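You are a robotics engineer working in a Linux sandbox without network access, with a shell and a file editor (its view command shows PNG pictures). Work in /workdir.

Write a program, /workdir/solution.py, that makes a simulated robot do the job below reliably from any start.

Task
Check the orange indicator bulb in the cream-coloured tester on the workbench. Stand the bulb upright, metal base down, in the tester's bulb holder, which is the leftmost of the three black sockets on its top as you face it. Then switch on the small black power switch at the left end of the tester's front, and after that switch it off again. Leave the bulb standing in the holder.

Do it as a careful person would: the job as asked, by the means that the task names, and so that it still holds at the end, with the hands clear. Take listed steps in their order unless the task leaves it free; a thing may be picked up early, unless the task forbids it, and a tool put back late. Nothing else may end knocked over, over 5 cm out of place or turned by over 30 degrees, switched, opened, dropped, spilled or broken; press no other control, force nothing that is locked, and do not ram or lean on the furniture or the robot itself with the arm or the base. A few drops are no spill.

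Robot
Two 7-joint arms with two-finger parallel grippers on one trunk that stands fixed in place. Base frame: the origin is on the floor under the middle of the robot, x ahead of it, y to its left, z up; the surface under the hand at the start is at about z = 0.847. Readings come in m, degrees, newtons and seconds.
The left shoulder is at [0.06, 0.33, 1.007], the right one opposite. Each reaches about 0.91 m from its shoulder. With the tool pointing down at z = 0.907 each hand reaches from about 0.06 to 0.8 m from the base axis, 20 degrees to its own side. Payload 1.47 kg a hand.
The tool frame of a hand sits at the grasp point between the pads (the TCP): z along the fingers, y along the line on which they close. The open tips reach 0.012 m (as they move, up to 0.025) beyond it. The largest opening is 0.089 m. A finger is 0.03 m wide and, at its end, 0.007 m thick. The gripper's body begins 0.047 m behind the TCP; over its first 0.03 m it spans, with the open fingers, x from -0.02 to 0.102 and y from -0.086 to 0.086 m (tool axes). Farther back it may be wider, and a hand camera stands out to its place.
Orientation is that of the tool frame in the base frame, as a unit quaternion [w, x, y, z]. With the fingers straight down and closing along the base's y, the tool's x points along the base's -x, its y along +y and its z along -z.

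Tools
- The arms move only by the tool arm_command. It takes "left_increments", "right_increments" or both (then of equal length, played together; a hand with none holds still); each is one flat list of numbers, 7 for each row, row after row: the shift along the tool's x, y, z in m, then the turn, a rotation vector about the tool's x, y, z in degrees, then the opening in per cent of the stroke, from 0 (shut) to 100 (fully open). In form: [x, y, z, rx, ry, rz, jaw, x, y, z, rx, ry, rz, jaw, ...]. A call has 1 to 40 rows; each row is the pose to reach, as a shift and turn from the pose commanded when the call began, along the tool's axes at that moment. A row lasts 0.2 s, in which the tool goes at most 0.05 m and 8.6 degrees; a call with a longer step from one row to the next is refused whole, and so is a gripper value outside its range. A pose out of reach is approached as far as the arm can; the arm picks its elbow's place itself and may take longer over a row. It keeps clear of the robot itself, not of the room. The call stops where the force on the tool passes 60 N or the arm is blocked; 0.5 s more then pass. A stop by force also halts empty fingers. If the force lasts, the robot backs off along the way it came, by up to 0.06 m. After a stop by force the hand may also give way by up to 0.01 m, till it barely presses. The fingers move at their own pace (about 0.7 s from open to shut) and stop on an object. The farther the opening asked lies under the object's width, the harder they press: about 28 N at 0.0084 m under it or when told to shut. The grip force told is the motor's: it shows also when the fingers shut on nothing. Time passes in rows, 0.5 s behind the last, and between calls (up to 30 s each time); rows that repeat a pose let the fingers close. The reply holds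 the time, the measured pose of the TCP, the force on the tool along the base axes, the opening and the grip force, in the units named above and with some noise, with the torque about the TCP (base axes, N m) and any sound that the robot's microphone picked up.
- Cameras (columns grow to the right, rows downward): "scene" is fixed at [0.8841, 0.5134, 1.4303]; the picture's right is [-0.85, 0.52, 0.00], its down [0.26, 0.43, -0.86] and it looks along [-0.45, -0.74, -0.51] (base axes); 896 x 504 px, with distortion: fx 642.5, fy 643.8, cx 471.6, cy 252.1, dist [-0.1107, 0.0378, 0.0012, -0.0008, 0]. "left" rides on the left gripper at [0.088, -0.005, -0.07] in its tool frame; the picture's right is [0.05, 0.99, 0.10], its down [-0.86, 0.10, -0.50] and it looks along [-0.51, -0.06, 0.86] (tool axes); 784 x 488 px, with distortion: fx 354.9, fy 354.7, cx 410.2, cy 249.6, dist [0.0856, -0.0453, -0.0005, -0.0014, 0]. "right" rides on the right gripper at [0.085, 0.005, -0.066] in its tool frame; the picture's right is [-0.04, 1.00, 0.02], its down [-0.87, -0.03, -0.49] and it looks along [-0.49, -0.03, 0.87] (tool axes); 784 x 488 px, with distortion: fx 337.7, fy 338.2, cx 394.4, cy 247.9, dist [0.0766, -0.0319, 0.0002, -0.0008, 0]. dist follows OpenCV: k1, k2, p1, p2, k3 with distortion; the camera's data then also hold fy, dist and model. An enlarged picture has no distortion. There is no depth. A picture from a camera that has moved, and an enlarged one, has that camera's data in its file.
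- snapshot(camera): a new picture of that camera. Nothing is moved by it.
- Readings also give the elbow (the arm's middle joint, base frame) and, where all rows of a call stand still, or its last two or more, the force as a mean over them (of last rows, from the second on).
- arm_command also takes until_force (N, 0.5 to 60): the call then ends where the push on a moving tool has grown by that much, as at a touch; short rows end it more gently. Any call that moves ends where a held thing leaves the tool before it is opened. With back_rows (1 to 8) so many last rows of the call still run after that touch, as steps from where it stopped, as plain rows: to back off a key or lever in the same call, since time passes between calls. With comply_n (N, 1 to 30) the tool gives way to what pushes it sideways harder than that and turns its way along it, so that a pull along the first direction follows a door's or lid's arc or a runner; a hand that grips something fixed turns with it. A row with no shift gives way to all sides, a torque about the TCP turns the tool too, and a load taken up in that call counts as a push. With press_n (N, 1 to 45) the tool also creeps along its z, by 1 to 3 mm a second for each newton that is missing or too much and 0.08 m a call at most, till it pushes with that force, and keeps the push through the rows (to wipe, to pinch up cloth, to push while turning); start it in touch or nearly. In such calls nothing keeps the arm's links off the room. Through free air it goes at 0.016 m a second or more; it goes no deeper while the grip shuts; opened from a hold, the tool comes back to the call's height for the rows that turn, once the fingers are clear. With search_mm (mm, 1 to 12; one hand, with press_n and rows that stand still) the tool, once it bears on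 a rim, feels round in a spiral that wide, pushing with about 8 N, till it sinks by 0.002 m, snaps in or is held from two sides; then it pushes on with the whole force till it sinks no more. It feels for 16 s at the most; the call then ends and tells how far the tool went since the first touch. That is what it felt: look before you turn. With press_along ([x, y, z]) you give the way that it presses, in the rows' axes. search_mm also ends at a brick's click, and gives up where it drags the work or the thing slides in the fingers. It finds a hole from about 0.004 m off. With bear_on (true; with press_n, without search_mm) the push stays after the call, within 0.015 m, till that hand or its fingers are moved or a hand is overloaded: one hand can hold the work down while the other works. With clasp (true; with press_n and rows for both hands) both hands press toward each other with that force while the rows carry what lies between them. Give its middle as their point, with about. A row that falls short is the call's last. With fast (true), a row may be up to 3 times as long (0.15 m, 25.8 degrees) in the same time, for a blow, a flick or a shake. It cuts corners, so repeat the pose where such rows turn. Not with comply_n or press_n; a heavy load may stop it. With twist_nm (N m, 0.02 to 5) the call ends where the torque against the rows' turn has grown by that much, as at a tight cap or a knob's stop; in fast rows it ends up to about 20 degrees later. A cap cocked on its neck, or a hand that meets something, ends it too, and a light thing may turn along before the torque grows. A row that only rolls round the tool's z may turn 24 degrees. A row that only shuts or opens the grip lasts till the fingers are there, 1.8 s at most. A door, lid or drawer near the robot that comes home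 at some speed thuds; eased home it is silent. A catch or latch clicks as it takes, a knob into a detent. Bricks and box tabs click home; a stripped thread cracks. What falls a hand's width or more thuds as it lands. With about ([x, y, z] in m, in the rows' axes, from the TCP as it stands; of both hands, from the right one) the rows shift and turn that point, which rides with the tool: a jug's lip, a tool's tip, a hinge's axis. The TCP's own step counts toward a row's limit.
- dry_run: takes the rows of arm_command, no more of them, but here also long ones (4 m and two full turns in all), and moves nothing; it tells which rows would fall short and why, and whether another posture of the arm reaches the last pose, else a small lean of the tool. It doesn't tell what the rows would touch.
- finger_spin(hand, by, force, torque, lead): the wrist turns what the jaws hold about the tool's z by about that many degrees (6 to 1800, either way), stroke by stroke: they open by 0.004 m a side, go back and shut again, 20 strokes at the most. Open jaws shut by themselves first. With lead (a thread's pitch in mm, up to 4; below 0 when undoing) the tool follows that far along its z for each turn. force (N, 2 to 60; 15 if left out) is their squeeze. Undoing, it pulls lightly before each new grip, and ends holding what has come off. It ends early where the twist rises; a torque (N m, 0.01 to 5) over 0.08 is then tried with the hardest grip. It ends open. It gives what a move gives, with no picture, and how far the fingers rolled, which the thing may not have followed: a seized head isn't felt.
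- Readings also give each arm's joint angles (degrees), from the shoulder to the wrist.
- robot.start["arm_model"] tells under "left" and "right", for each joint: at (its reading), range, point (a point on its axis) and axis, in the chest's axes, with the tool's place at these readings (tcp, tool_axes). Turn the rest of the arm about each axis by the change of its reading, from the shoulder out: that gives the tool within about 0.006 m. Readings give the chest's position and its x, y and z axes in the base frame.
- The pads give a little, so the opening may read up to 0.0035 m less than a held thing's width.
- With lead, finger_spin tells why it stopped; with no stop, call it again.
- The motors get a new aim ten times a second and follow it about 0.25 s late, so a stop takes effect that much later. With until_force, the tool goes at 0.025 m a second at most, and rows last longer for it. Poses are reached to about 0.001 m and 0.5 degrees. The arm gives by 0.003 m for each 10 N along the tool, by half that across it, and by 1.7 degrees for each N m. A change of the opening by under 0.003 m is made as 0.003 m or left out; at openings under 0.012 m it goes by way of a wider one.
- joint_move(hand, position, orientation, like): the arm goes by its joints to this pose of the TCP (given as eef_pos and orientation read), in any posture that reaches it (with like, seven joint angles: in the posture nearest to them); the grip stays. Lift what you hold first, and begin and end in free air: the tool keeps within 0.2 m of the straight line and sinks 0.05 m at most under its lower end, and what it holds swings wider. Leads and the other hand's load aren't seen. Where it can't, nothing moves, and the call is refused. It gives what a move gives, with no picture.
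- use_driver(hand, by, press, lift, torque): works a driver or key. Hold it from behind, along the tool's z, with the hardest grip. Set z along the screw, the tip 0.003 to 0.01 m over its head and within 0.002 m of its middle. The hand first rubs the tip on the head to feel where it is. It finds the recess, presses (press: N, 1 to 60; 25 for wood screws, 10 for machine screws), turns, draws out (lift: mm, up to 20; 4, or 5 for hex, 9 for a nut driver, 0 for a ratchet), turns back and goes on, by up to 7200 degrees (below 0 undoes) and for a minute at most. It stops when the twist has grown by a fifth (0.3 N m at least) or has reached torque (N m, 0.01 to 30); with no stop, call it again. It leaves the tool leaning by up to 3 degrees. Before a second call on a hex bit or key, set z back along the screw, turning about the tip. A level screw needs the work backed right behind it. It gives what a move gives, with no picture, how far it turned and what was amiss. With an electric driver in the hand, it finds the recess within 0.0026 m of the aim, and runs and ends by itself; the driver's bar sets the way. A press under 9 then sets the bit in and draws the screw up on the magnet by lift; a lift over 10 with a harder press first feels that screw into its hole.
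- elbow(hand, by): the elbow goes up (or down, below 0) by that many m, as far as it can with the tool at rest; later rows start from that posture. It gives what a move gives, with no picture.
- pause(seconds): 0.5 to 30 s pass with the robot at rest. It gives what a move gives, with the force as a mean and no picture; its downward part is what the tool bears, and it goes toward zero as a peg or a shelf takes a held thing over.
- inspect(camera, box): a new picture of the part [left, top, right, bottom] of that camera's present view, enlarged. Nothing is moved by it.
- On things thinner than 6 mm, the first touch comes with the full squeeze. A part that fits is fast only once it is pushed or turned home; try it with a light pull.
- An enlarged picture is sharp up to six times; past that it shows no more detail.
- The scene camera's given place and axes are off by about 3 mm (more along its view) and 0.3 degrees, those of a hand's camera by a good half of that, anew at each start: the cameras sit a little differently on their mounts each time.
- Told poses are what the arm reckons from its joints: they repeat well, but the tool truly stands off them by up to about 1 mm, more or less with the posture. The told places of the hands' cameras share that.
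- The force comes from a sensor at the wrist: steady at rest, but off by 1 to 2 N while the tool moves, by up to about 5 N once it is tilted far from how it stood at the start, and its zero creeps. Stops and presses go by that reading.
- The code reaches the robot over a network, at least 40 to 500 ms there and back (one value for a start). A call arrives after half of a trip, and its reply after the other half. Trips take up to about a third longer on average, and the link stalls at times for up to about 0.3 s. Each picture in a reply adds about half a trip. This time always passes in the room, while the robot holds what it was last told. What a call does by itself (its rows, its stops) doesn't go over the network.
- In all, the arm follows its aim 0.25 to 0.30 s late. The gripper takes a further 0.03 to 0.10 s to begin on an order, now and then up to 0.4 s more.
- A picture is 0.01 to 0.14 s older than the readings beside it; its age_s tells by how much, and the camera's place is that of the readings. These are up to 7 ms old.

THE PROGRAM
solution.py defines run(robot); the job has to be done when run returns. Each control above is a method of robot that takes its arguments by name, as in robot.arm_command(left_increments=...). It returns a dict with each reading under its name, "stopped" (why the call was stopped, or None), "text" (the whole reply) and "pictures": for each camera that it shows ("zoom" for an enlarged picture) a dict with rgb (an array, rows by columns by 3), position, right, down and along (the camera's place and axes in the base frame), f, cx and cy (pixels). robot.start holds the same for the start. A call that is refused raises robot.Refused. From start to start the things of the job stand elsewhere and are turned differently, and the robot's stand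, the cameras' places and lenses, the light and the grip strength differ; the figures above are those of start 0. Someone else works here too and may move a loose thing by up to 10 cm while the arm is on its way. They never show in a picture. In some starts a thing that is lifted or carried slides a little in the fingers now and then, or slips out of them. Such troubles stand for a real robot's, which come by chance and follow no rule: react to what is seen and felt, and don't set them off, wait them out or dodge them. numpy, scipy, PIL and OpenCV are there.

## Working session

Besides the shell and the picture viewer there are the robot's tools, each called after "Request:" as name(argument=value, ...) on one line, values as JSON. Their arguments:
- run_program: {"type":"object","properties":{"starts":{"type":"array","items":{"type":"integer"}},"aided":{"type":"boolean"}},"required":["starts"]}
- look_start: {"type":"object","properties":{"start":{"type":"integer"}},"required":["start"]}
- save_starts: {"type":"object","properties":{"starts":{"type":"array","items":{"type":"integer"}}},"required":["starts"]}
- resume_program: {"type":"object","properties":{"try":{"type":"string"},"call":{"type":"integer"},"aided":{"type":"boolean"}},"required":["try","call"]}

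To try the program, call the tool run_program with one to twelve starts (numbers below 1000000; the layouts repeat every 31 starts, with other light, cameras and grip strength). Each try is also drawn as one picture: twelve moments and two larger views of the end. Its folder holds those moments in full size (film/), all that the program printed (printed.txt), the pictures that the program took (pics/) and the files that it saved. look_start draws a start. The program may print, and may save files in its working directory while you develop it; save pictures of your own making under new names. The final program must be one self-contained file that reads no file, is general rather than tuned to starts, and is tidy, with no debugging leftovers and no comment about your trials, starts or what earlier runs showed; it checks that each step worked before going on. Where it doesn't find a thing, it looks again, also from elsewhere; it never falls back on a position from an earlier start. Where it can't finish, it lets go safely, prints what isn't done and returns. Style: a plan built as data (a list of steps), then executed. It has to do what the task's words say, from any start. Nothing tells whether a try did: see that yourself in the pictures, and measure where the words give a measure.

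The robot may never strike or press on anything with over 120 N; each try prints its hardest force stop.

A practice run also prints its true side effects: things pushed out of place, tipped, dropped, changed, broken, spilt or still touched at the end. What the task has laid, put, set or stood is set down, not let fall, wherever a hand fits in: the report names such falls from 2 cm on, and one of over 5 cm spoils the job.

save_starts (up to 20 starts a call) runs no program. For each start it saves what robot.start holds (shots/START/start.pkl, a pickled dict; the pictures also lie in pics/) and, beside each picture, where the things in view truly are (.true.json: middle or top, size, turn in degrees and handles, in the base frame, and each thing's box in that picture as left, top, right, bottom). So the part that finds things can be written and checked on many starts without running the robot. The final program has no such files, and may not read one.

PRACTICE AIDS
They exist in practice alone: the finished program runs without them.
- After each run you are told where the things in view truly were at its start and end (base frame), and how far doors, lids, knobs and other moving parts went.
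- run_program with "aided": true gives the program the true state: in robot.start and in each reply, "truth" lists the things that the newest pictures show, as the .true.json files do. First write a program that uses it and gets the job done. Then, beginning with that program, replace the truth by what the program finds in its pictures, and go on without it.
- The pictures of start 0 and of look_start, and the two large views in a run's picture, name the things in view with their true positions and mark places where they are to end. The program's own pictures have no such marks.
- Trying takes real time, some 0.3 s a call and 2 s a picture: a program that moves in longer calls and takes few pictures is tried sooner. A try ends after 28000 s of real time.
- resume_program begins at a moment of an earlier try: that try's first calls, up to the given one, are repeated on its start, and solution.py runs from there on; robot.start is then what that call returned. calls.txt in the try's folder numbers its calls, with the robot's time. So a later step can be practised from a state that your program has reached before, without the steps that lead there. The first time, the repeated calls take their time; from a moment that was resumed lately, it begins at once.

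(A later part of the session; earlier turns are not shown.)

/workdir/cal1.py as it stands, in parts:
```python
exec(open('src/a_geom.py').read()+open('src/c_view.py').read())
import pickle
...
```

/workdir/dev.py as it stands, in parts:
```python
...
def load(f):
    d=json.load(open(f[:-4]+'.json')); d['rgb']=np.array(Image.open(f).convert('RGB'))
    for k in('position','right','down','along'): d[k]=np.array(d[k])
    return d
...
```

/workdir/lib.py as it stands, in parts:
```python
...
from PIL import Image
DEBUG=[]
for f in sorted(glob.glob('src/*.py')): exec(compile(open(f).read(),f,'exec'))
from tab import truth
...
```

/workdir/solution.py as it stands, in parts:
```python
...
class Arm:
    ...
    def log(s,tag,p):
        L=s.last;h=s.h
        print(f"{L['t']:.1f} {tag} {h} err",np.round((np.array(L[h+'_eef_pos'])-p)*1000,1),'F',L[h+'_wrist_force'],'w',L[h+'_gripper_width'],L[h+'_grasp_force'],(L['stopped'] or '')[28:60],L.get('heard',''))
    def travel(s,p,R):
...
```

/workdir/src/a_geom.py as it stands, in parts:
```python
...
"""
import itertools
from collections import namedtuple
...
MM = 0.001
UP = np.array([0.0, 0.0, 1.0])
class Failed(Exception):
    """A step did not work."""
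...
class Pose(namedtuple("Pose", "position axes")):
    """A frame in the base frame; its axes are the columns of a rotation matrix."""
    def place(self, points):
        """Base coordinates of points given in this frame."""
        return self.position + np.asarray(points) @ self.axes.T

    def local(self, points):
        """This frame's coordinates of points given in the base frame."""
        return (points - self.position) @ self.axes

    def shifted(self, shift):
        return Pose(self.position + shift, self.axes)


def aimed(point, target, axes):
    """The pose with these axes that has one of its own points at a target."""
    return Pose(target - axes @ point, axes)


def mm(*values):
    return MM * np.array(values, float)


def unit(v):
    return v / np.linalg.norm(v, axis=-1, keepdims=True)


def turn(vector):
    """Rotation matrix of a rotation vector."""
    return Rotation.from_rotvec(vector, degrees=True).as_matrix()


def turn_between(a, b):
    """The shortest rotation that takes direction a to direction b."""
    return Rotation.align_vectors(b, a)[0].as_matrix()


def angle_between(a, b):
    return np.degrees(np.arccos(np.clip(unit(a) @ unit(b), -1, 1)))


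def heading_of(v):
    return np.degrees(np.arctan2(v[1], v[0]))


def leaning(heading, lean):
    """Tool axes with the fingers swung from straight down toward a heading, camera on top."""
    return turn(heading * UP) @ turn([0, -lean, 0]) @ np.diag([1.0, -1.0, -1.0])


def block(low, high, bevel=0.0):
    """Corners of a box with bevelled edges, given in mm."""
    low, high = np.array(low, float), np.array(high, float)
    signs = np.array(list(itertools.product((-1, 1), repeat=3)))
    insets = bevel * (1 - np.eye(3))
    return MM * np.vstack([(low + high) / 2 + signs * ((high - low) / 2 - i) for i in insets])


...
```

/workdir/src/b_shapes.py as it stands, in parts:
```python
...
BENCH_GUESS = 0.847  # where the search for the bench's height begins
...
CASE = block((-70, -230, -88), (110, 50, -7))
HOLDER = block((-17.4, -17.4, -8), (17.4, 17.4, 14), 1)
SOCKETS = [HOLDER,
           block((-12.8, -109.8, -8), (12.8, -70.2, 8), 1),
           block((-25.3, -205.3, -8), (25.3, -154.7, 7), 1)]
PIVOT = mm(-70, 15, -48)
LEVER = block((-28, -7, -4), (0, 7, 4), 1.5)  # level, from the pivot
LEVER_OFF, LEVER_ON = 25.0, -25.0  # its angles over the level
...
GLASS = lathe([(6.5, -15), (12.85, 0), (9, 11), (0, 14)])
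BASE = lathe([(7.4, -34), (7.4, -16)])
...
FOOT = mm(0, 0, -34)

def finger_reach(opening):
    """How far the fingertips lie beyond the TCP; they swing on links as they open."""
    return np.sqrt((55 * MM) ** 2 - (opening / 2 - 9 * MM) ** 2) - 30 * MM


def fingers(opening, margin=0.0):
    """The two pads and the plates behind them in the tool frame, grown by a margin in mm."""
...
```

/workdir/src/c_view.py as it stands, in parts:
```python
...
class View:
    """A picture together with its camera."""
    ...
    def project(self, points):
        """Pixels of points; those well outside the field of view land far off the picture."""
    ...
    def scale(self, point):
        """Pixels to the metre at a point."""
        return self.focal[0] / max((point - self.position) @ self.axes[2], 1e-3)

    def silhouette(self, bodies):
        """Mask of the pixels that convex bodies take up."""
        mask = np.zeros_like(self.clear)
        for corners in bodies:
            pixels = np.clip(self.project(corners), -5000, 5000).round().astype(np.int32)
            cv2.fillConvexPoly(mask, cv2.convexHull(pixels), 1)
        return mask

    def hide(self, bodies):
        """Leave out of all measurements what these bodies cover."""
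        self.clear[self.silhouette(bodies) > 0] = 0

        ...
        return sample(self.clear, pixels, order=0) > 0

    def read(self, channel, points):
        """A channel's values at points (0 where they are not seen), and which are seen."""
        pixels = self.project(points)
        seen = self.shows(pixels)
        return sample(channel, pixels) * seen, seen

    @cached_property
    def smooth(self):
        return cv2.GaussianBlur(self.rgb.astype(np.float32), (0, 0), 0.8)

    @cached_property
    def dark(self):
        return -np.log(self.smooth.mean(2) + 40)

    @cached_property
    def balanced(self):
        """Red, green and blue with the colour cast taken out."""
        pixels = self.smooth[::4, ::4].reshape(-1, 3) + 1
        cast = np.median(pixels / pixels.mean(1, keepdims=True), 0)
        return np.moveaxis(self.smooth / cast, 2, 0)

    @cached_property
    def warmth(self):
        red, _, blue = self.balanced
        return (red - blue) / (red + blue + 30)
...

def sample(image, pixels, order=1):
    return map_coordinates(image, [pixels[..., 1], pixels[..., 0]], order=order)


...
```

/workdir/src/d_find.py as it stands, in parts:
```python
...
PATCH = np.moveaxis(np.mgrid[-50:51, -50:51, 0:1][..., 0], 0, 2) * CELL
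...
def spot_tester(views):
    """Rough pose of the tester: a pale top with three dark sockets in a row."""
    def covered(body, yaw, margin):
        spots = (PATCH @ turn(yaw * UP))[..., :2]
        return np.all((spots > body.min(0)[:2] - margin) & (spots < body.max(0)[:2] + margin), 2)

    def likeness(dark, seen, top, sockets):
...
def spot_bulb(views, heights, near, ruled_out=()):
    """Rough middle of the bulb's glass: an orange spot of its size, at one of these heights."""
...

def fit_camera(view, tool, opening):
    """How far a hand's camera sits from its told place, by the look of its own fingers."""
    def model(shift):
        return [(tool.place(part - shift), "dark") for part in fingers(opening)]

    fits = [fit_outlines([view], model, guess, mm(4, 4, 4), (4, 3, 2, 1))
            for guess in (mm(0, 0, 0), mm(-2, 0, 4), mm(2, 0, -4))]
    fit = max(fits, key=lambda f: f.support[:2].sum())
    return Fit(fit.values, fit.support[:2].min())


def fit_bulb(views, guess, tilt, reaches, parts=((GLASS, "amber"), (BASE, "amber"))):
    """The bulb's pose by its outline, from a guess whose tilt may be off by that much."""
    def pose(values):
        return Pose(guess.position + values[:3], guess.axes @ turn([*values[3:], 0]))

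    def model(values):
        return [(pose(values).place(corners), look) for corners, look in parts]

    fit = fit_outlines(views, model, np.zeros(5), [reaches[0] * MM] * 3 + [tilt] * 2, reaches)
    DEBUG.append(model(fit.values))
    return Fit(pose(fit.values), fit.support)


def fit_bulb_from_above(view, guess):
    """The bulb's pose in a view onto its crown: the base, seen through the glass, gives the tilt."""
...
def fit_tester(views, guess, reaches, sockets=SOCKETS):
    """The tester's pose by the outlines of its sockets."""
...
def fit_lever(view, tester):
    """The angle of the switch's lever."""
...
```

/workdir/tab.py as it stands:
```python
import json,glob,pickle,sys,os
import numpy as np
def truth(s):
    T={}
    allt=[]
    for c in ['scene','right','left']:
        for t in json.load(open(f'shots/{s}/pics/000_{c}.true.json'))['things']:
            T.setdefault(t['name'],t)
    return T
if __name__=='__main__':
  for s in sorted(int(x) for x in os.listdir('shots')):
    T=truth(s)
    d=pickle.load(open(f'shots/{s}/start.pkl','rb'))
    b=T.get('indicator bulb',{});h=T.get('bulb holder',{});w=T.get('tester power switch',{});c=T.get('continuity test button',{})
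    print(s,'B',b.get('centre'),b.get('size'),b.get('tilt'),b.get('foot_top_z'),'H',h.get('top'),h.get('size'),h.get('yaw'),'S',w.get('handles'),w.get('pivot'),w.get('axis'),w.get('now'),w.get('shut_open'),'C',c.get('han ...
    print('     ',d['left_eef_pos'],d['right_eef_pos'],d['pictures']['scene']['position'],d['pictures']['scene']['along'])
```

View /workdir/pics/a.png

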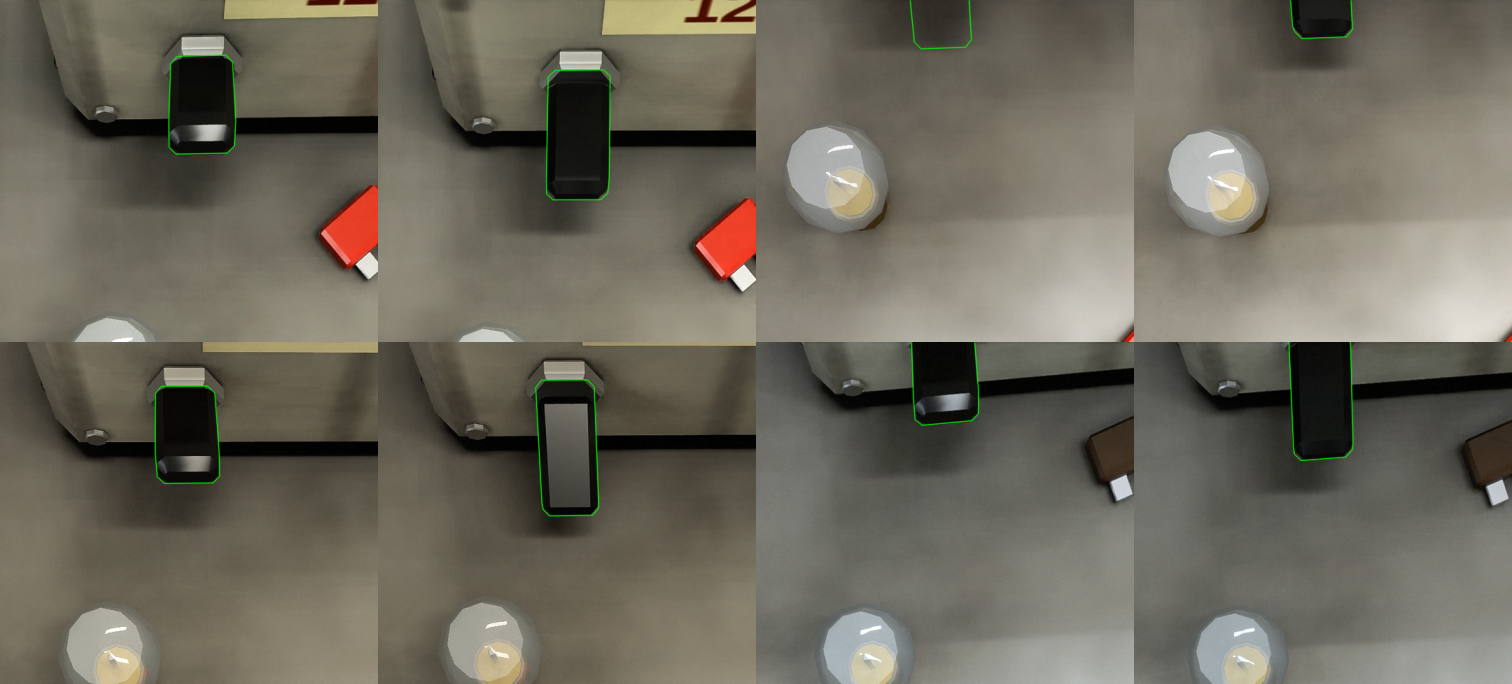

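```bash
cd /workdir && sed -i 's/LEVER = block((-28, -7, -4), (0, 7, 4), 1.5)/LEVER = block((-28, -7, -4), (-2, 7, 4), 1.5)/' src/b_shapes.py && python - <<'E'
s=open('src/c_view.py').read()
s=s.replace('''

def sample(image''','''
    @cached_property
    def busy(self):
        """1 on things, which have sharp edges, and 0 on the bare bench."""
        edges = np.uint8(np.hypot(*np.gradient(self.dark)) > 0.022)
        edges = cv2.morphologyEx(edges, cv2.MORPH_OPEN, np.ones((2, 2)))
        disc = cv2.getStructuringElement(cv2.MORPH_ELLIPSE, (25, 25))
        return np.float32(binary_fill_holes(cv2.morphologyEx(edges, cv2.MORPH_CLOSE, disc)))


def sample(image''',1)
open('src/c_view.py','w').write(s)
s=open('src/b_shapes.py').read()
s=s.replace('''

def finger_reach''','''
# The hand behind the fingers, in the tool frame: knuckles, camera and motor box.
HAND = [block((-20, -72, -77), (20, 72, -40)),
        block((60, -25, -85), (102, 25, -52)),
        block((-52, -25, -120), (-28, 25, -78))]
WIDEST = 0.0887


def finger_reach''',1)
open('src/b_shapes.py','w').write(s)
E
cat > src/e_arm.py <<'E'
# ---------------------------------------------------------------- the arm

class Arm:
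    """One arm with its gripper and camera."""

    def __init__(self, robot, side):
        start = robot.start
        self.robot, self.side, self.reply = robot, side, start
        self.model = start["arm_model"][side]
        self.chest = Pose(np.array(start["chest position"]), np.array(start["chest axes"]).T)
        self.shoulder = self.chest.place(self.model["point"][0])
        self.first_pose, self.first_view = self.pose, View(start["pictures"][side])
        self.camera_shift = np.zeros(3)
        self.opening = WIDEST

    def reading(self, name):
        return np.array(self.reply[f"{self.side}_{name}"])

    @property
    def pose(self):
        axes = Rotation.from_quat(np.roll(self.reading("orientation"), -1)).as_matrix()
        return Pose(self.reading("eef_pos"), axes)

    @property
    def width(self):
        return float(self.reading("gripper_width"))

    def heading_to(self, point):
        return heading_of(point - self.shoulder)

    def pose_at(self, joints):
        """The tool's pose at these joint angles."""
        position, axes = np.array(self.model["tcp"]), np.array(self.model["tool_axes"]).T
        turns = turn(self.model["axis"] * (joints - self.model["at"])[:, None])
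        for point, rotation in zip(self.model["point"][::-1], turns[::-1]):
            position, axes = point + rotation @ (position - point), rotation @ axes
        return Pose(self.chest.place(position), self.chest.axes @ axes)

    def posture(self, pose):
        """Joint angles that reach a pose with the elbow up, or None."""
        def misses(joints):
            reached = self.pose_at(joints)
            return np.r_[(reached.position - pose.position) / MM, 3 * turn_to(reached, pose),
                         (joints - easy) * [0.01, 0.002, 0.01, 0.002, 0.006, 0.002, 0.004]]

        heading = self.heading_to(pose.position)
        roll = (heading - heading_of(pose.axes[:, 1]) + 90) % 360 - 180
        easy = np.array([heading * self.model["axis"][0][2], 10, 0, 110, 0, 30, ROLLSIGN * roll])
        limits = np.array(self.model["range"]).T + [[8], [-8]]
        result = least_squares(misses, np.clip(easy, *limits), bounds=limits, max_nfev=60)
        return result.x if np.linalg.norm(result.fun[:6]) < 2 else None

    def reaches(self, *poses):
        return all(self.posture(pose) is not None for pose in poses)

    def command(self, rows, **options):
        jaw = np.full(len(rows), 100 * min(self.opening / WIDEST, 1))
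        options[f"{self.side}_increments"] = np.c_[rows, jaw].ravel().tolist()
        self.reply = self.robot.arm_command(**options)

    def slide(self, pose, step=0.03, **options):
        """Go straight toward a pose; tells whether something stopped the hand."""
        shift, rotation = self.pose.local(pose.position), turn_to(self.pose, pose)
        count = min(40, 1 + int(max(np.linalg.norm(shift) / step, np.linalg.norm(rotation) / 7)))
        self.command(np.linspace(0, np.r_[shift, rotation], count + 1)[1:], **options)
        return self.reply["stopped"] is not None

    def expect(self, pose):
        if np.linalg.norm(self.pose.position - pose.position) > 5 * MM:
            raise Failed(self.reply["stopped"] or "the hand did not get where it was sent")

    def move(self, pose, **options):
        """Go straight to a pose through free air."""
        self.slide(pose, **options)
        self.expect(pose)

    def rise_to(self, height):
        if self.pose.position[2] < height - 2 * MM:
            self.slide(self.pose.at_least(height), step=0.02)

    def travel(self, pose, cruise):
        """Go to a pose by way of the cruising height."""
        above = pose.at_least(cruise)
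        joints = self.posture(above)
        if joints is None:
            raise Failed("the place is out of reach")
        self.rise_to(cruise)
        self.reply = self.robot.joint_move(
            hand=self.side, position=above.position.tolist(), like=joints.tolist(),
            orientation=np.roll(Rotation.from_matrix(pose.axes).as_quat(), 1).tolist())
        self.expect(above)
        if pose.position[2] < cruise:
            self.move(pose)

    def grip(self, opening):
        if opening != self.opening:
            self.opening = opening
            self.command(np.zeros((2, 6)))

    def view(self, picture, margin=1.5):
        """A picture of this hand's camera as it stands now, with the fingers left out."""
        view = View(picture, self.pose.axes @ self.camera_shift)
        view.hide(self.pose.place(part) for part in fingers(self.width, margin))
        return view

    def look(self):
        self.reply = self.robot.snapshot(camera=self.side)
        return self.view(self.reply["pictures"][self.side])

    def look_at(self, point, size, margin=1.5):
        """An enlarged picture, about that size from top to bottom, around a point."""
        point = self.first_pose.place(self.pose.local(point))
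        frame = np.array(self.first_view.rgb.shape[1::-1])
        half = frame / 2 * np.clip(size * self.first_view.scale(point) / frame[1], 1 / 6, 1)
        middle = np.clip(self.first_view.project(point), half, frame - half)
        box = np.r_[middle - half, middle + half].astype(int).tolist()
        self.reply = self.robot.inspect(camera=self.side, box=box)
        return self.view(self.reply["pictures"]["zoom"], margin)


E
python - <<'E'
s=open('/workdir/src/a_geom.py').read()
s=s.replace('''        return Pose(self.position + shift, self.axes)
''','''        return Pose(self.position + shift, self.axes)

    def at_least(self, height):
        return self.shifted(max(0, height - self.position[2]) * UP)
''',1)
s=s.replace('''def angle_between''','''def turn_to(start, end):
    """Rotation vector from one pose to another, in the axes of the first."""
    return Rotation.from_matrix(start.axes.T @ end.axes).as_rotvec(degrees=True)


def angle_between''',1)
open('/workdir/src/a_geom.py','w').write(s)
E
cd /workdir; cat > t8.py <<'E'
import lib
from lib import *
class Rb: start=pickle.load(open('shots/0/start.pkl','rb'))
for side in('left','right'):
  a=Arm(Rb,side)
  for sign in(0,):
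    lib.ROLLSIGN=sign
    for sw,le in ((0,45),(30,45),(60,45),(-60,45),(90,45),(0,-20),(60,-20),(120,-20),(180,-20),(-120,-20)):
        P=np.array([0.55,-0.1,0.89]);t=time.time();q=a.posture(Pose(P,leaning(a.heading_to(P)+sw,le)));print(side,sw,le,q if q is None else q.round(),round(time.time()-t,2))
T,rec=pickle.load(open('runs/008_start1/rec.pkl','rb'));print(rec[1][4].keys(),rec[2][4].keys())
E
python t8.py
```

```text
left 0 45 [ 41.  24.  -0. 122.   0. -11.  -0.] 0.02
left 30 45 [ 49.  24.  -7. 110. -72.  21.  97.] 0.03
left 60 45 [ 55.  32.  -4.  95. -56.  51. 107.] 0.05
left -60 45 [  27.   32.    4.   95.   56.   51. -107.] 0.06
left 90 45 [ 63.  50. -12.  64. -35.  80. 113.] 0.05
left 0 -20 None 0.05
left 60 -20 [35. 56.  0. 45. 16. 91. 53.] 0.02
left 120 -20 [ 38.  33.  -3.  87.  25.  54. 101.] 0.05
left 180 -20 [  20.   29.   25.  101.  -20.   34. -167.] 0.05
left -120 -20 [  45.   33.    2.   87.  -24.   54. -101.] 0.05
right 0 45 [ 25.   9.   0. 146.  -0. -20.   0.] 0.01
right 30 45 [  23.    7.   -0.  132.   88.   22. -112.] 0.02
right 60 45 [  15.   14.   -3.  121.   63.   50. -118.] 0.05
right -60 45 [ 39.  14.  -1. 121. -62.  50. 118.] 0.05
right 90 45 [   4.   28.    6.  100.   42.   73. -126.] 0.05
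right 0 -20 [25. 35.  0. 79. -0. 86.  0.] 0.02
right 60 -20 [ 30.  27.   3.  93. -18.  73. -46.] 0.01
right 120 -20 [ 28.  14.   3. 116. -27.  45. -96.] 0.03
right 180 -20 [ 71.  12. -45. 128.  18.  25. 167.] 0.02
right -120 -20 [ 22.  14.  -3. 116.  27.  45.  96.] 0.03
dict_keys(['stopped', 'text', 'taken', 'truth', 'pictures']) dict_keys(['stopped', 'text', '1.92 times; it has an f, cx and cy of its own', 'truth', 'pictures'])
```

```bash
cd /workdir && python - <<'E'
s=open('src/e_arm.py').read()
a=s.index('        heading = self.heading_to(pose.position)');b=s.index('    def reaches')
s=s[:a]+'''        swing = self.heading_to(pose.position) * self.model["axis"][0][2]
        limits = np.array(self.model["range"]).T + [[8], [-8]]
        for roll in (0, 120, -120):
            easy = np.clip([swing, 10, 0, 110, 0, 30, roll], *limits)
            result = least_squares(misses, easy, bounds=limits, max_nfev=50)
            if np.linalg.norm(result.fun[:6]) < 2:
                return result.x
        return None

'''+s[b:]
s=s.replace('''        self.reply = self.robot.snapshot(camera=self.side)
        return self.view(self.reply["pictures"][self.side])''','''        return self.view(self.robot.snapshot(camera=self.side)["pictures"][self.side])''')
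s=s.replace('''        self.reply = self.robot.inspect(camera=self.side, box=box)
        return self.view(self.reply["pictures"]["zoom"], margin)''','''        return self.view(self.robot.inspect(camera=self.side, box=box)["pictures"]["zoom"], margin)''')
open('src/e_arm.py','w').write(s)
E
cat > src/f_job.py <<'E'
# ---------------------------------------------------------------- the job

LEAN = 45  # with this lean the hand's camera looks straight down on what the fingers hold
HOLD = mm(0, 0, 14)  # where the glass sits between the pads
AROUND_BULB, ON_BULB, AROUND_LEVER = 0.044, 0.020, 0.022  # openings of the fingers


class Job:
    """The robot and what it has found out so far."""

    def __init__(self, robot):
        self.robot = robot
        self.arms = [Arm(robot, side) for side in ("left", "right")]
        self.arm = None
        pictures = robot.start["pictures"]
        self.views = [View(pictures["scene"])] + [a.view(pictures[a.side], 4) for a in self.arms]
        self.lookouts = itertools.cycle([(0.58, 0.05), (0.42, -0.15), (0.58, -0.2), (0.55, 0.25)])
        self.tester = None  # its pose
        self.bulb = None  # its pose when last seen
        self.false_spots = []  # orange spots that turned out to be no bulb
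        self.grasp = None  # the tool's pose as it took the bulb, for as long as it holds it
        self.in_hand = None  # the bulb's pose in the tool frame

    @property
    def bench(self):
        return BENCH_GUESS if self.tester is None else self.tester.place(CASE)[:, 2].min()

    @property
    def cruise(self):
        return self.bench + 0.2

    def travel(self, pose):
        self.arm.travel(pose, self.cruise)

    def hover(self, point, offset):
        """Bring the hand near a point; the offset is in mm: outward, to the left and up."""
        heading = self.arm.heading_to(point)
        position = point + turn(heading * UP) @ mm(*offset)
        poses = (Pose(position, leaning(heading, lean)) for lean in (LEAN, 55, 30, 15))
        self.travel(next(filter(self.arm.reaches, poses), Pose(position, leaning(heading, LEAN))))

    def look_around(self):
        scene = self.robot.snapshot(camera="scene")["pictures"]["scene"]
        self.views = [View(scene), self.arm.look()]

    def work_with(self, arm):
        """Swing the other arm aside and bring this one's camera over the bench."""
        if arm is self.arm:
            return
        idle, = (other for other in self.arms if other is not arm)
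        heading = 65 * np.sign(idle.shoulder[1])
        swing = turn((heading - idle.heading_to(idle.pose.position)) * UP)
        aside = idle.shoulder + turn(heading * UP) @ [0.33, 0, 0.2]
        if idle.slide(Pose(aside, swing @ idle.pose.axes)):
            raise Failed("the idle arm could not be moved aside")
        self.arm = arm
        self.hover(np.array([0.5, 0, self.bench]), (0, 0, 280))


def look_elsewhere(job):
    job.work_with(job.arm or job.arms[0])
    job.hover(np.array([*next(job.lookouts), job.bench]), (0, 0, 280))
    job.look_around()


def find_tester(job):
    job.tester = spot_tester(job.views)
    if job.tester is None:
        raise Failed("the tester is not in view")


def ready_arm(job):
    """Take the arm that reaches the holder with the more room before it for the bulb."""
    holder = job.tester.position
    able = [arm for arm in job.arms if arm.reaches(
        Pose(holder + 0.02 * unit(holder - arm.shoulder), leaning(arm.heading_to(holder), LEAN))
        .at_least(job.cruise))]
    if not able:
        raise Failed("neither arm reaches the holder")
    job.work_with(able[0])


def align_camera(job):
    arm = job.arm
    arm.camera_shift = np.zeros(3)
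    fit = fit_camera(arm.look_at(arm.pose.position, 0.09, None), arm.pose, arm.width)
    if fit.support < 0.55:
        raise Failed("the fingers do not stand out in the picture")
    arm.camera_shift = fit.values


def measure_tester(job):
    views = []
    for offset in ((-90, -70, 150), (-50, 10, 60)):
        job.hover(job.tester.position, offset)
        views.append(job.arm.look())
        fit = fit_tester(views, job.tester, (20, 10, 5, 2))
        if fit.support < 0.4:
            raise Failed("its three sockets are not where they seemed to be")
        job.tester = fit.values
    views.append(job.arm.look_at(job.tester.position, 0.09))
    job.tester = fit_tester(views, job.tester, (3, 2, 1)).values


def find_bulb(job):
    """Spot the bulb, then measure how it stands or lies from two sides."""
    arm, top = job.arm, job.tester.place(CASE)[:, 2].max()
    heights = [floor + rise for floor in (job.bench, top) for rise in mm(13, 24, 34)]
    spot = spot_bulb(job.views, heights, (job.bulb or job.tester).position, job.false_spots)
    if spot is None:
        raise Failed("the bulb is not in view")
    views = []
    for offset in ((-60, 55, 150), (-60, -55, 150)):
        job.hover(spot, offset)
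        views.append(arm.look_at(spot, 0.2))
    middle = spot_bulb(views, np.arange(job.bench + 0.01, top + 0.06, 0.006), spot)
    if middle is not None:
        poses = [np.eye(3)] + [turn(heading * UP) @ turn([0, 81, 0]) for heading in range(0, 360, 15)]
        axes = max(poses, key=lambda a: sum(overlap(v, Pose(middle, a)) for v in views))
        fit = fit_bulb(views, Pose(middle, axes), 10, (6, 4, 2, 1.5))
        if fit.support[0] > 0.6:
            job.bulb, job.views = fit.values, views
            return
    job.false_spots = job.false_spots[-1:] + [spot]
    raise Failed("there is no bulb where it seemed to be")


def crowding(job, pose):
    """How much the hand at this pose is in the way of other things; inf if it would strike."""
    parts = fingers(AROUND_BULB) + fingers(ON_BULB) + HAND
    points = pose.place(np.vstack([filled(part) for part in parts]))
    inside = job.tester.local(points)
    fixed = [CASE, *SOCKETS, *CONTROLS, *NEIGHBOURS]
    if points[:, 2].min() < job.bench + MM or any(within(body, inside, MM).any() for body in fixed):
        return np.inf
    points = pose.place(np.vstack([filled(part) for part in fingers(AROUND_BULB, 5) + HAND]))
    points = points[points[:, 2] < job.bench + 0.05]
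    taken = np.ones(len(points))
    for view in job.views:
        bulb = view.silhouette(job.bulb.place(1.2 * part) for part in (GLASS, BASE))
        taken *= view.read(view.busy * (1 - bulb), points)[0]
    return taken.sum()


def plan_grasp(job):
    """The least cramped grasp from which the bulb can be stood upright, as (hold, axes)."""
    middle, axis = job.bulb.position, job.bulb.axes[:, 2]
    tilt = angle_between(axis, UP)
    if tilt < 30:
        hold, facing = HOLD, job.arm.heading_to(middle)
        options = [(abs(swing) / 10 + abs(lean - LEAN) / 2, leaning(facing + swing, lean))
                   for swing in range(-90, 91, 15) for lean in (25, 35, 45, 55)]
    else:
        hold = mm(0, 0, 18.5)
        options = [(abs(lean - 60) / 2, leaning(heading_of(axis), lean - tilt))
                   for lean in range(48, 79, 6)]
    rated = [(cost + crowding(job, aimed(hold, middle, axes)), axes) for cost, axes in options]
    for cost, axes in sorted(rated, key=lambda pair: pair[0]):
        pose = aimed(hold, middle, axes)
        if cost < np.inf and job.arm.reaches(pose, pose.at_least(job.cruise)):
            LOG("grasp", cost, heading_of(axes[:, 1]) + 90 - job.arm.heading_to(middle), angle_between(-axes[:, 2], UP))
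            return hold, axes
    raise Failed("there is no room to grasp the bulb")


def see_bulb_again(job):
    view = job.arm.look_at(job.bulb.position, 0.09)
    fit = fit_bulb([view], job.bulb, 2, (4, 2, 1))
    if fit.support[0] < 0.6:
        raise Failed("the bulb is no longer where it was")
    return fit.values


def pick_bulb(job):
    arm = job.arm
    hold, axes = plan_grasp(job)
    job.travel(aimed(hold, job.bulb.position + 0.09 * UP, axes))
    arm.grip(AROUND_BULB)
    see_bulb_again(job)
    arm.move(aimed(hold, job.bulb.position, axes), step=0.005, until_force=5)
    see_bulb_again(job)
    arm.grip(ON_BULB)
    job.grasp = arm.pose
    job.in_hand = Pose(hold, axes.T @ job.bulb.axes)
    expect_held(job)
    arm.rise_to(job.cruise)
    expect_held(job)


def expect_held(job):
    if job.arm.width < ON_BULB + 1.5 * MM:
        job.grasp = None
        raise Failed("the bulb is not between the fingers")


def see_held_bulb(job):
    """Measure how the bulb sits in the fingers; gives its foot in the tester's frame."""
    expect_held(job)
    tool = job.arm.pose
    guess = Pose(tool.place(job.in_hand.position), tool.axes @ job.in_hand.axes)
    fit = fit_bulb_from_above(job.arm.look_at(guess.position, 0.07, None), guess)
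    if fit.support[0] < 0.5 or fit.support[1:].max() < 0.5:
        raise Failed("the bulb cannot be made out between the fingers")
    job.bulb = fit.values
    job.in_hand = Pose(tool.local(job.bulb.position), tool.axes.T @ job.bulb.axes)
    return job.tester.local(job.bulb.place(FOOT))


def standing_at(job, foot):
    """The tool's pose that has the held bulb upright with its foot at a point."""
    axis = job.in_hand.axes[:, 2]
    axes = leaning(job.arm.heading_to(foot), np.degrees(np.arctan2(axis[0], -axis[2])))
    return aimed(job.in_hand.place(FOOT), foot, turn_between(axes @ axis, UP) @ axes)


def insert_bulb(job):
    arm, over_rim = job.arm, HOLDER[:, 2].max() * UP + mm(0, 0, 6)
    job.travel(standing_at(job, job.tester.place(over_rim + mm(0, 0, 20))))
    for _ in range(3):
        for _ in range(5):
            miss = see_held_bulb(job) - over_rim
            if np.all(abs(miss) < mm(0.5, 0.5, 2)) and angle_between(job.bulb.axes[:, 2], UP) < 2:
                break
            arm.slide(standing_at(job, job.tester.place(over_rim)), 0.005, until_force=5)
        arm.slide(arm.pose.shifted(-over_rim - mm(0, 0, 3)), 0.002, until_force=3)
        foot = see_held_bulb(job)
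        if np.all(abs(foot) < mm(3.5, 3.5, 6)) and angle_between(job.bulb.axes[:, 2], UP) < 8:
            return
        arm.slide(arm.pose.shifted(over_rim - foot[2] * UP), 0.005)
    raise Failed("the bulb's base does not go into the holder")


def release_bulb(job):
    job.arm.grip(AROUND_BULB)
    job.grasp = None
    job.arm.move(job.arm.pose.shifted(0.06 * UP), step=0.012)


def check_bulb(job):
    seated = job.tester.shifted(-FOOT)
    job.hover(seated.position, (-10, 0, 70))
    job.arm.grip(AROUND_BULB)
    fit = fit_bulb_from_above(job.arm.look_at(seated.position, 0.08), seated)
    foot, tilt = job.tester.local(fit.values.place(FOOT)), angle_between(fit.values.axes[:, 2], UP)
    if fit.support[0] < 0.6 or np.any(abs(foot) > mm(4, 4, 8)) or tilt > 8:
        raise Failed("the bulb does not stand in the holder")


def at_lever(job, point, height):
    """The tool's pose that has one of its points beside the lever's end, so high over the pivot."""
    target = job.tester.place(PIVOT + mm(-23.5, 0, height))
    return aimed(point, target, job.tester.axes @ leaning(0, 22))


def lever_angle(job):
    """Look at the switch from one side, or else from the other."""
    for place in (mm(-165, -105, 30), mm(-165, 125, 30)):
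        job.travel(Pose(job.tester.place(place), job.tester.axes @ leaning(0, 35)))
        fit = fit_lever(job.arm.look_at(job.tester.place(PIVOT + mm(-14, 0, 0)), 0.08), job.tester)
        if fit.support > 0.6:
            return fit.values
    raise Failed("the switch cannot be made out")


def throw_lever(arm, direction):
    """Drive the lever over, and on by small steps while the arm gives, till it clicks."""
    rest = arm.reading("wrist_force")
    for way in mm(25, 5, 5, 5, 5, 5, 5):
        stopped = arm.slide(arm.pose.shifted(way * direction), 0.004)
        strained = np.linalg.norm(arm.reading("wrist_force") - rest) > 45
        LOG("throw", arm.reading("wrist_force") - rest, arm.width / MM, arm.reply.get("heard", ""))
        if stopped or strained or "click" in str(arm.reply.get("heard")):
            return


def switch_on(job):
    """Press the lever down with the tips of the shut fingers."""
    arm, tips = job.arm, finger_reach(0) * UP
    lever_angle(job)
    arm.grip(0.0)
    job.travel(at_lever(job, tips, 60))
    arm.slide(at_lever(job, tips, 17), 0.01)
    throw_lever(arm, -UP)
    if lever_angle(job) > LEVER_ON + 8:
        raise Failed("the lever is not down")


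def switch_off(job):
    """Pinch the lever by its sides and pull it up."""
    arm, pads = job.arm, mm(0, 0, 17)
    arm.grip(AROUND_LEVER)
    job.travel(at_lever(job, pads, 60))
    arm.move(at_lever(job, pads, -12), step=0.005, until_force=6)
    arm.grip(0.0)
    throw_lever(arm, UP)
    arm.grip(AROUND_LEVER)
    if lever_angle(job) < LEVER_OFF - 8:
        raise Failed("the lever is not up")


def let_go(job):
    """Put the bulb back down if it is held, open the fingers and lift the hand."""
    arm = job.arm
    if job.grasp is not None:
        job.travel(job.grasp.shifted(0.03 * UP))
        arm.slide(job.grasp.shifted(-3 * MM * UP), 0.002, until_force=3)
        job.grasp = None
        arm.grip(AROUND_BULB)
    arm.grip(max(arm.opening, AROUND_LEVER))
    arm.rise_to(job.cruise)
    arm.grip(WIDEST)


def look_again(job):
    let_go(job)
    job.hover(job.bulb.position, (-60, 0, 200))
    job.look_around()


def withdraw(job):
    job.hover(job.tester.position, (-200, 0, 200))


Step = namedtuple("Step", "goal action remedy resume")

PLAN = [
    Step("find the tester", find_tester, look_elsewhere, find_tester),
    Step("get an arm ready", ready_arm, look_elsewhere, find_tester),
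    Step("align the hand's camera", align_camera, look_elsewhere, align_camera),
    Step("measure the tester", measure_tester, look_elsewhere, find_tester),
    Step("find the bulb", find_bulb, look_elsewhere, find_bulb),
    Step("pick up the bulb", pick_bulb, look_again, find_bulb),
    Step("stand the bulb in the holder", insert_bulb, look_again, find_bulb),
    Step("let go of the bulb", release_bulb, let_go, check_bulb),
    Step("see that the bulb stands", check_bulb, look_again, find_bulb),
    Step("switch the tester on", switch_on, let_go, switch_on),
    Step("switch the tester off", switch_off, let_go, switch_off),
    Step("see that the bulb still stands", check_bulb, look_again, find_bulb),
    Step("take the hand away", withdraw, let_go, withdraw),
]
SETBACKS_ALLOWED = 12


def run(robot):
    """Work through the plan; after a setback apply the step's remedy and resume where it says."""
    job, index, remedy = Job(robot), 0, None
    for _ in range(SETBACKS_ALLOWED):
        try:
            if remedy:
                remedy(job)
            while index < len(PLAN):
                PLAN[index].action(job)
                index += 1
            print("Done: the bulb stands in the holder; the tester was switched on and off.")
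            return
        except (Failed, robot.Refused) as setback:
            step = PLAN[index]
            print(f"Could not {step.goal}: {setback}")
            index, remedy = [s.action for s in PLAN].index(step.resume), step.remedy
    if job.arm:
        with contextlib.suppress(Failed, robot.Refused):
            let_go(job)
    print("Not done: " + ", ".join(step.goal for step in PLAN[index:]))
E
python - <<'E'
s=open('src/a_geom.py').read()
s=s.replace('import itertools','import contextlib\nimport itertools',1)
s=s.rstrip()+'''


def within(body, points, margin):
    """Which points lie in a body's bounding box, grown by a margin."""
    size = points.shape[-1]
    return np.all((points > body.min(0)[:size] - margin) & (points < body.max(0)[:size] + margin), -1)


def filled(body):
    """Points about 6 mm apart that fill a body's bounding box."""
    lines = [np.linspace(a, b, 2 + int((b - a) / 0.006)) for a, b in zip(body.min(0), body.max(0))]
    return np.stack(np.meshgrid(*lines), -1).reshape(-1, 3)


'''
open('src/a_geom.py','w').write(s)
s=open('src/d_find.py').read()
s=s.replace('''        spots = (PATCH @ turn(yaw * UP))[..., :2]
        return np.all((spots > body.min(0)[:2] - margin) & (spots < body.max(0)[:2] + margin), 2)
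''','''        return within(body, (PATCH @ turn(yaw * UP))[..., :2], margin)
''')
s=s.replace('''def fit_camera''','''def overlap(view, bulb):
    """How well the bulb at this pose covers what is amber in the picture."""
    return np.sum((view.amber - 0.3)[view.silhouette([bulb.place(GLASS), bulb.place(BASE)]) > 0])


def fit_camera''')
open('src/d_find.py','w').write(s)
s=open('src/b_shapes.py').read()
s=s.replace('''PIVOT =''','''CONTROLS = [block((-102, 3, -88), (-70, 27, -28)), block((-92, -208, -88), (-70, -172, -35))]
NEIGHBOURS = [block((-90, 80, -88), (200, 700, 80)), block((-90, -700, -88), (200, -280, 200))]
PIVOT =''')
open('src/b_shapes.py','w').write(s)
s=open('src/e_arm.py').read()
s=s.replace('''        view.hide(self.pose.place(part) for part in fingers(self.width, margin))''','''        if margin is not None:
            view.hide(self.pose.place(part) for part in fingers(self.width, margin))''')
a=s.index('    def travel');b=s.index('    def grip')
s=s[:a]+'''    def swing(self, pose):
        """Go to a pose by the joints, high in free air."""
        joints = self.posture(pose)
        if joints is None:
            raise Failed("the place is out of reach")
        self.reply = self.robot.joint_move(
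            hand=self.side, position=pose.position.tolist(), like=joints.tolist(),
            orientation=np.roll(Rotation.from_matrix(pose.axes).as_quat(), 1).tolist())
        self.expect(pose)

'''+s[b:]
open('src/e_arm.py','w').write(s)
s=open('src/f_job.py').read()
s=s.replace('''        self.arm.travel(pose, self.cruise)
''','''        """Go to a pose: up to the cruising height, across and down."""
        self.arm.rise_to(self.cruise)
        self.arm.swing(pose.at_least(self.cruise))
        if pose.position[2] < self.cruise:
            self.arm.move(pose)
''')
open('src/f_job.py','w').write(s)
E
cat > dbg.py <<'E'


# ======== development only
import pickle
DEBUG=[]
np.set_printoptions(precision=1,suppress=True,linewidth=200)
_log=open('log.txt','w')
def LOG(*a):
    print(*[f'{x:.2f}' if isinstance(x,float) else x for x in a],file=_log,flush=True)
TRUTH={};REC=[]
class Spy:
    def __init__(s,r):
        s.r=r;s.start=r.start;s.Refused=r.Refused;s.note(r.start)
    def note(s,r):
        t=r.get('truth')
        if t: TRUTH.update({x['name']:x for x in (t['things'] if isinstance(t,dict) else t)})
    def __getattr__(s,n):
        def f(**k):
            r=getattr(s.r,n)(**k);s.note(r)
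            if r.get('stopped') or r.get('heard'): LOG('   *',n,r.get('t'),(r.get('stopped') or '')[:110],r.get('heard',''))
            if n=='joint_move': LOG('     swing',r['t'],np.round(k['position'],3).tolist(),np.round(r[k['hand']+'_joint angles']).astype(int))
            return r
        return f
def _draw(name,views):
    ims=[]
    for v in views:
        im=v.rgb.copy()
        for V,k in DEBUG[-1]: cv2.polylines(im,[np.int32(np.clip(cv2.convexHull(v.project(V).astype(np.float32)),-5e3,5e3)*16)],True,(0,255,0),1,cv2.LINE_AA,4)
        ims.append(im)
    cv2.imwrite(f'f{len(REC):02d}_{name}.jpg',np.hstack(ims)[...,::-1])
def _bare(x):
    if isinstance(x,View): return ('View',{k:x.__dict__[k] for k in('rgb','position','axes','focal','centre','dist','clear')})
    if isinstance(x,Pose): return ('Pose',tuple(x))
    if isinstance(x,Fit): return ('Fit',[_bare(y) for y in x])
    if isinstance(x,list): return [_bare(y) for y in x]
    return x
_depth=[0]
def _spy(name):
    f=globals()[name]
    def g(*a,**k):
        _depth[0]+=1;r=f(*a,**k);_depth[0]-=1
        if _depth[0]: return r
        REC.append((name,_bare(list(a)),_bare(r),dict(TRUTH)))
        if name.startswith('fit'):
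            _draw(name,a[0] if isinstance(a[0],list) else [a[0]]);sup=np.round(np.array(r.support)*100)
            if 'bulb' in name:
                b=TRUTH.get('indicator bulb');T=JOB[0].tester
                LOG('  ',name,'foot',T.local(r.values.place(FOOT))/MM,'tilt',angle_between(r.values.axes[:,2],UP),sup,'w',JOB[0].arm.width/MM,*(('err',(r.values.place(mm(0,0,-10))-b['centre'])/MM,b['tilt']) if b else ()))
            elif 'tester' in name:
                b=TRUTH.get('bulb holder');LOG('  ',name,r.values.position/MM,heading_of(r.values.axes[:,0]),sup,*(('err',(r.values.position-b['top'])/MM,b['yaw']+90) if b else ()))
            elif 'lever' in name: LOG('  ',name,r.values,sup,TRUTH.get('tester power switch',{}).get('now',''))
            else: LOG('  ',name,r.values/MM,sup)
        else: LOG('  ',name,None if r is None else (r.position if isinstance(r,Pose) else r)/MM)
        DEBUG.clear()
        return r
    globals()[name]=g
for _n in('spot_tester','spot_bulb','fit_camera','fit_bulb','fit_bulb_from_above','fit_tester','fit_lever'): _spy(_n)
JOB=[];_init=Job.__init__
def _i(s,r): JOB.append(s);_init(s,r)
Job.__init__=_i
_w={}
def _wrap(f):
    def g(job): LOG(f.__name__,job.arm.reply['t'] if job.arm else 0);f(job)
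    return _w.setdefault(f,g)
PLAN=[Step(s.goal,*map(_wrap,s[1:])) for s in PLAN]
_run=run
_print=print
def print(*a,**k):
    _print(*a,**k)
    if not k: _print(*a,file=_log,flush=True)
#HOOK
def run(robot):
    try: _run(Spy(robot))
    finally: pickle.dump(REC,open('rec.pkl','wb'))
E
cat > build.py <<'E'
import glob,sys,re
s='\n\n\n'.join(open(f).read().strip() for f in sorted(glob.glob('src/*.py')))+'\n'
if len(sys.argv)>1 and sys.argv[1]=='final':
    s=''.join(l for l in s.splitlines(True) if not re.match(r'\s*(DEBUG\.append|LOG)\(',l))
else:
    s+=open('dbg.py').read().replace('#HOOK',''.join(open(f).read() for f in sys.argv[1:]))
open('solution.py','w').write(s);compile(s,'solution.py','exec');print(len(s.splitlines()),'lines')
E
sed -i 's/^DEBUG=\[\]/DEBUG=[];LOG=print/' lib.py; python build.py; df -h /workdir | tail -1
```

```text
1012 lines
/dev/vda        252G  2.1G   80G   3% /
```

Request:
run_program(starts=[0,8], aided=true)

```text
start 0: the program crashed; ended at 12 s after 3 calls; force stops 0; side effects: none; picture: runs/009_start0/film.png
truly, at the start (base frame, m): indicator bulb middle [0.608, -0.12, 0.871], turned 127.0 degrees; bulb holder top [0.775, -0.058, 0.935], turned -95.0 degrees; tester power switch middle [0.693, -0.035, 0.894], turned to 0.0 degrees (shut 0.0, open 50.0); relay middle [0.547, -0.17, 0.86], turned -37.0 degrees; tail light bulb middle [0.631, 0.052, 0.871], turned -54.0 degrees; tail light bulb middle [0.64, -0.014, 0.871], turned -141.0 degrees; fuse middle [0.597, -0.06, 0.85], turned 29.0 degrees; relay middle [0.599, -0.292, 0.86], turned -51.0 degrees; chamber pressure dial middle [0.707, 0.109, 0.895], turned to 0.0 degrees (shut 0.0, open 180.0); new spark plug middle [0.654, 0.295, 0.856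], turned -3.0 degrees; continuity test button middle [0.679, -0.24, 0.882], slid to -0.0 (shut 0.0, open 0.006); spark test button middle [0.722, 0.233, 0.897], slid to -0.0 (shut 0.0, open 0.006)
truly, at the end (base frame, m): indicator bulb middle [0.608, -0.12, 0.871], turned 127.0 degrees; bulb holder top [0.775, -0.058, 0.935], turned -95.0 degrees; tester power switch middle [0.693, -0.035, 0.894], turned to 0.0 degrees (shut 0.0, open 50.0); tail light bulb middle [0.64, -0.014, 0.871], turned -141.0 degrees; tail light bulb middle [0.631, 0.052, 0.871], turned -54.0 degrees; fuse middle [0.597, -0.06, 0.85], turned 29.0 degrees; relay middle [0.547, -0.17, 0.86], turned -37.0 degrees; chamber pressure dial middle [0.707, 0.109, 0.895], turned to 0.0 degrees (shut 0.0, open 180.0); scorched fuse middle [0.692, -0.06, 0.85], turned 42.0 degrees; continuity test button middle [0.679, -0.24, 0.882], slid to -0.0 (shut 0.0, open 0.006); spark test button middle [0.722, 0.233, 0.897], slid to -0.0 (shut 0.0, open 0.006); relay middle [0.599, -0.292, 0.86], turned -51.0 degrees; new spark plug middle [0.654, 0.295, 0.856], turned -3.0 degrees; main bench second drawer middle [0.462, -0.139, 0.715], slid to 0.0 (shut 0.0, open 0.34)
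truly, parts that move: tester power switch turns from 0 (shut) to 50 (open) degrees: 0 at the start, 0 to 0 on the way, 0 at the end; chamber pressure dial turns from 0 (shut) to 180 (open) degrees: 0 at the start, 0 to 0 on the way, 0 at the end; continuity test button slides from 0 (shut) to 6 (open) mm: -0 at the start, -0 to -0 on the way, -0 at the end; spark test button slides from 0 (shut) to 6 (open) mm: -0 at the start, -0 to -0 on the way, -0 at the end; main bench second drawer slides from 0 (shut) to 340 (open) mm: 0 at the start, 0 to 0 on the way, 0 at the end
Traceback (most recent call last):
  File "solution.py", line 1011, in run
    try: _run(Spy(robot))
         ~~~~^^^^^^^^^^^^
  File "solution.py", line 927, in run
    PLAN[index].action(job)
    ~~~~~~~~~~~~~~~~~~^^^^^
  File "solution.py", line 1001, in g
    def g(job): LOG(f.__name__,job.arm.reply['t'] if job.arm else 0);f(job)
                                                                     ~^^^^^
  File "solution.py", line 661, in align_camera
    fit = fit_camera(arm.look_at(arm.pose.position, 0.09, None), arm.pose, arm.width)
  File "solution.py", line 983, in g
    _draw(name,a[0] if isinstance(a[0],list) else [a[0]]);sup=np.round(np.array(r.support)*100)
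    ~~~~~^^^^^^^^^^^^^^^^^^^^^^^^^^^^^^^^^^^^^^^^^^^^^^^^
  File "solution.py", line 966, in _draw
    for V,k in DEBUG[-1]: cv2.polylines(im,[np.int32(np.clip(cv2.convexHull(v.project(V).astype(np.float32)),-5e3,5e3)*16)],True,(0,255,0),1,cv2.LINE_AA,4)
               ~~~~~^^^^
IndexError: list index out of range

start 8: the program crashed; ended at 11 s after 3 calls; force stops 0; side effects: none; picture: runs/009_start8/film.png
truly, at the start (base frame, m): indicator bulb middle [0.615, -0.021, 0.865], turned 23.0 degrees; bulb holder top [0.762, 0.05, 0.929], turned -83.0 degrees; tester power switch middle [0.677, 0.055, 0.887], turned to 0.0 degrees (shut 0.0, open 50.0); relay middle [0.577, -0.077, 0.854], turned -124.0 degrees; relay middle [0.618, -0.217, 0.854], turned -100.0 degrees; scorched fuse middle [0.636, -0.057, 0.844], turned 58.0 degrees; tail light bulb middle [0.623, 0.079, 0.865], turned -40.0 degrees; fuse middle [0.643, 0.036, 0.844], turned 103.0 degrees; continuity test button middle [0.706, -0.148, 0.876], slid to -0.0 (shut 0.0, open 0.006); tail light bulb middle [0.623, 0.126, 0.865], turned -23.0 degrees; main bench second drawer middle [0.473, -0.096, 0.708], slid to 0.0 (shut 0.0, open 0.34); chamber pressure dial middle [0.66, 0.199, 0.889], turned to 0.0 degrees (shut 0.0, open 180.0)
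truly, at the end (base frame, m): indicator bulb middle [0.615, -0.021, 0.865], turned 23.0 degrees; bulb holder top [0.762, 0.05, 0.929], turned -83.0 degrees; tester power switch middle [0.677, 0.055, 0.887], turned to 0.0 degrees (shut 0.0, open 50.0); relay middle [0.577, -0.077, 0.854], turned -124.0 degrees; tail light bulb middle [0.623, 0.079, 0.865], turned -40.0 degrees; tail light bulb middle [0.623, 0.126, 0.865], turned -23.0 degrees; scorched fuse middle [0.636, -0.057, 0.844], turned 58.0 degrees; fuse middle [0.643, 0.036, 0.844], turned 103.0 degrees; chamber pressure dial middle [0.66, 0.199, 0.889], turned to 0.0 degrees (shut 0.0, open 180.0); continuity test button middle [0.706, -0.148, 0.876], slid to -0.0 (shut 0.0, open 0.006); relay middle [0.618, -0.217, 0.854], turned -100.0 degrees; main bench second drawer middle [0.473, -0.096, 0.708], slid to 0.0 (shut 0.0, open 0.34); spark test button middle [0.649, 0.323, 0.891], slid to -0.0 (shut 0.0, open 0.006); injector tester bleed valve middle [0.684, -0.317, 0.873], turned to 90.0 degrees (shut 0.0, open 90.0)
truly, parts that move: tester power switch turns from 0 (shut) to 50 (open) degrees: 0 at the start, 0 to 0 on the way, 0 at the end; continuity test button slides from 0 (shut) to 6 (open) mm: -0 at the start, -0 to -0 on the way, -0 at the end; main bench second drawer slides from 0 (shut) to 340 (open) mm: 0 at the start, 0 to 0 on the way, 0 at the end; chamber pressure dial turns from 0 (shut) to 180 (open) degrees: 0 at the start, 0 to 0 on the way, 0 at the end; spark test button slides from 0 (shut) to 6 (open) mm: -0 at the start, -0 to -0 on the way, -0 at the end; injector tester bleed valve turns from 0 (shut) to 90 (open) degrees: 90 at the start, 90 to 90 on the way, 90 at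 the end
Traceback (most recent call last):
  File "solution.py", line 1011, in run
    try: _run(Spy(robot))
         ~~~~^^^^^^^^^^^^
  File "solution.py", line 927, in run
    PLAN[index].action(job)
    ~~~~~~~~~~~~~~~~~~^^^^^
  File "solution.py", line 1001, in g
    def g(job): LOG(f.__name__,job.arm.reply['t'] if job.arm else 0);f(job)
                                                                     ~^^^^^
  File "solution.py", line 661, in align_camera
    fit = fit_camera(arm.look_at(arm.pose.position, 0.09, None), arm.pose, arm.width)
  File "solution.py", line 983, in g
    _draw(name,a[0] if isinstance(a[0],list) else [a[0]]);sup=np.round(np.array(r.support)*100)
    ~~~~~^^^^^^^^^^^^^^^^^^^^^^^^^^^^^^^^^^^^^^^^^^^^^^^^
  File "solution.py", line 966, in _draw
    for V,k in DEBUG[-1]: cv2.polylines(im,[np.int32(np.clip(cv2.convexHull(v.project(V).astype(np.float32)),-5e3,5e3)*16)],True,(0,255,0),1,cv2.LINE_AA,4)
               ~~~~~^^^^
IndexError: list index out of range
```

```bash
cd /workdir && python - <<'E'
s=open('src/d_find.py').read()
s=s.replace('''    return Fit(fit.values, fit.support[:2].min())''','''    DEBUG.append(model(fit.values))
    return Fit(fit.values, fit.support[:2].min())''')
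open('src/d_find.py','w').write(s)
E
python build.py
```

```text
1013 lines
```

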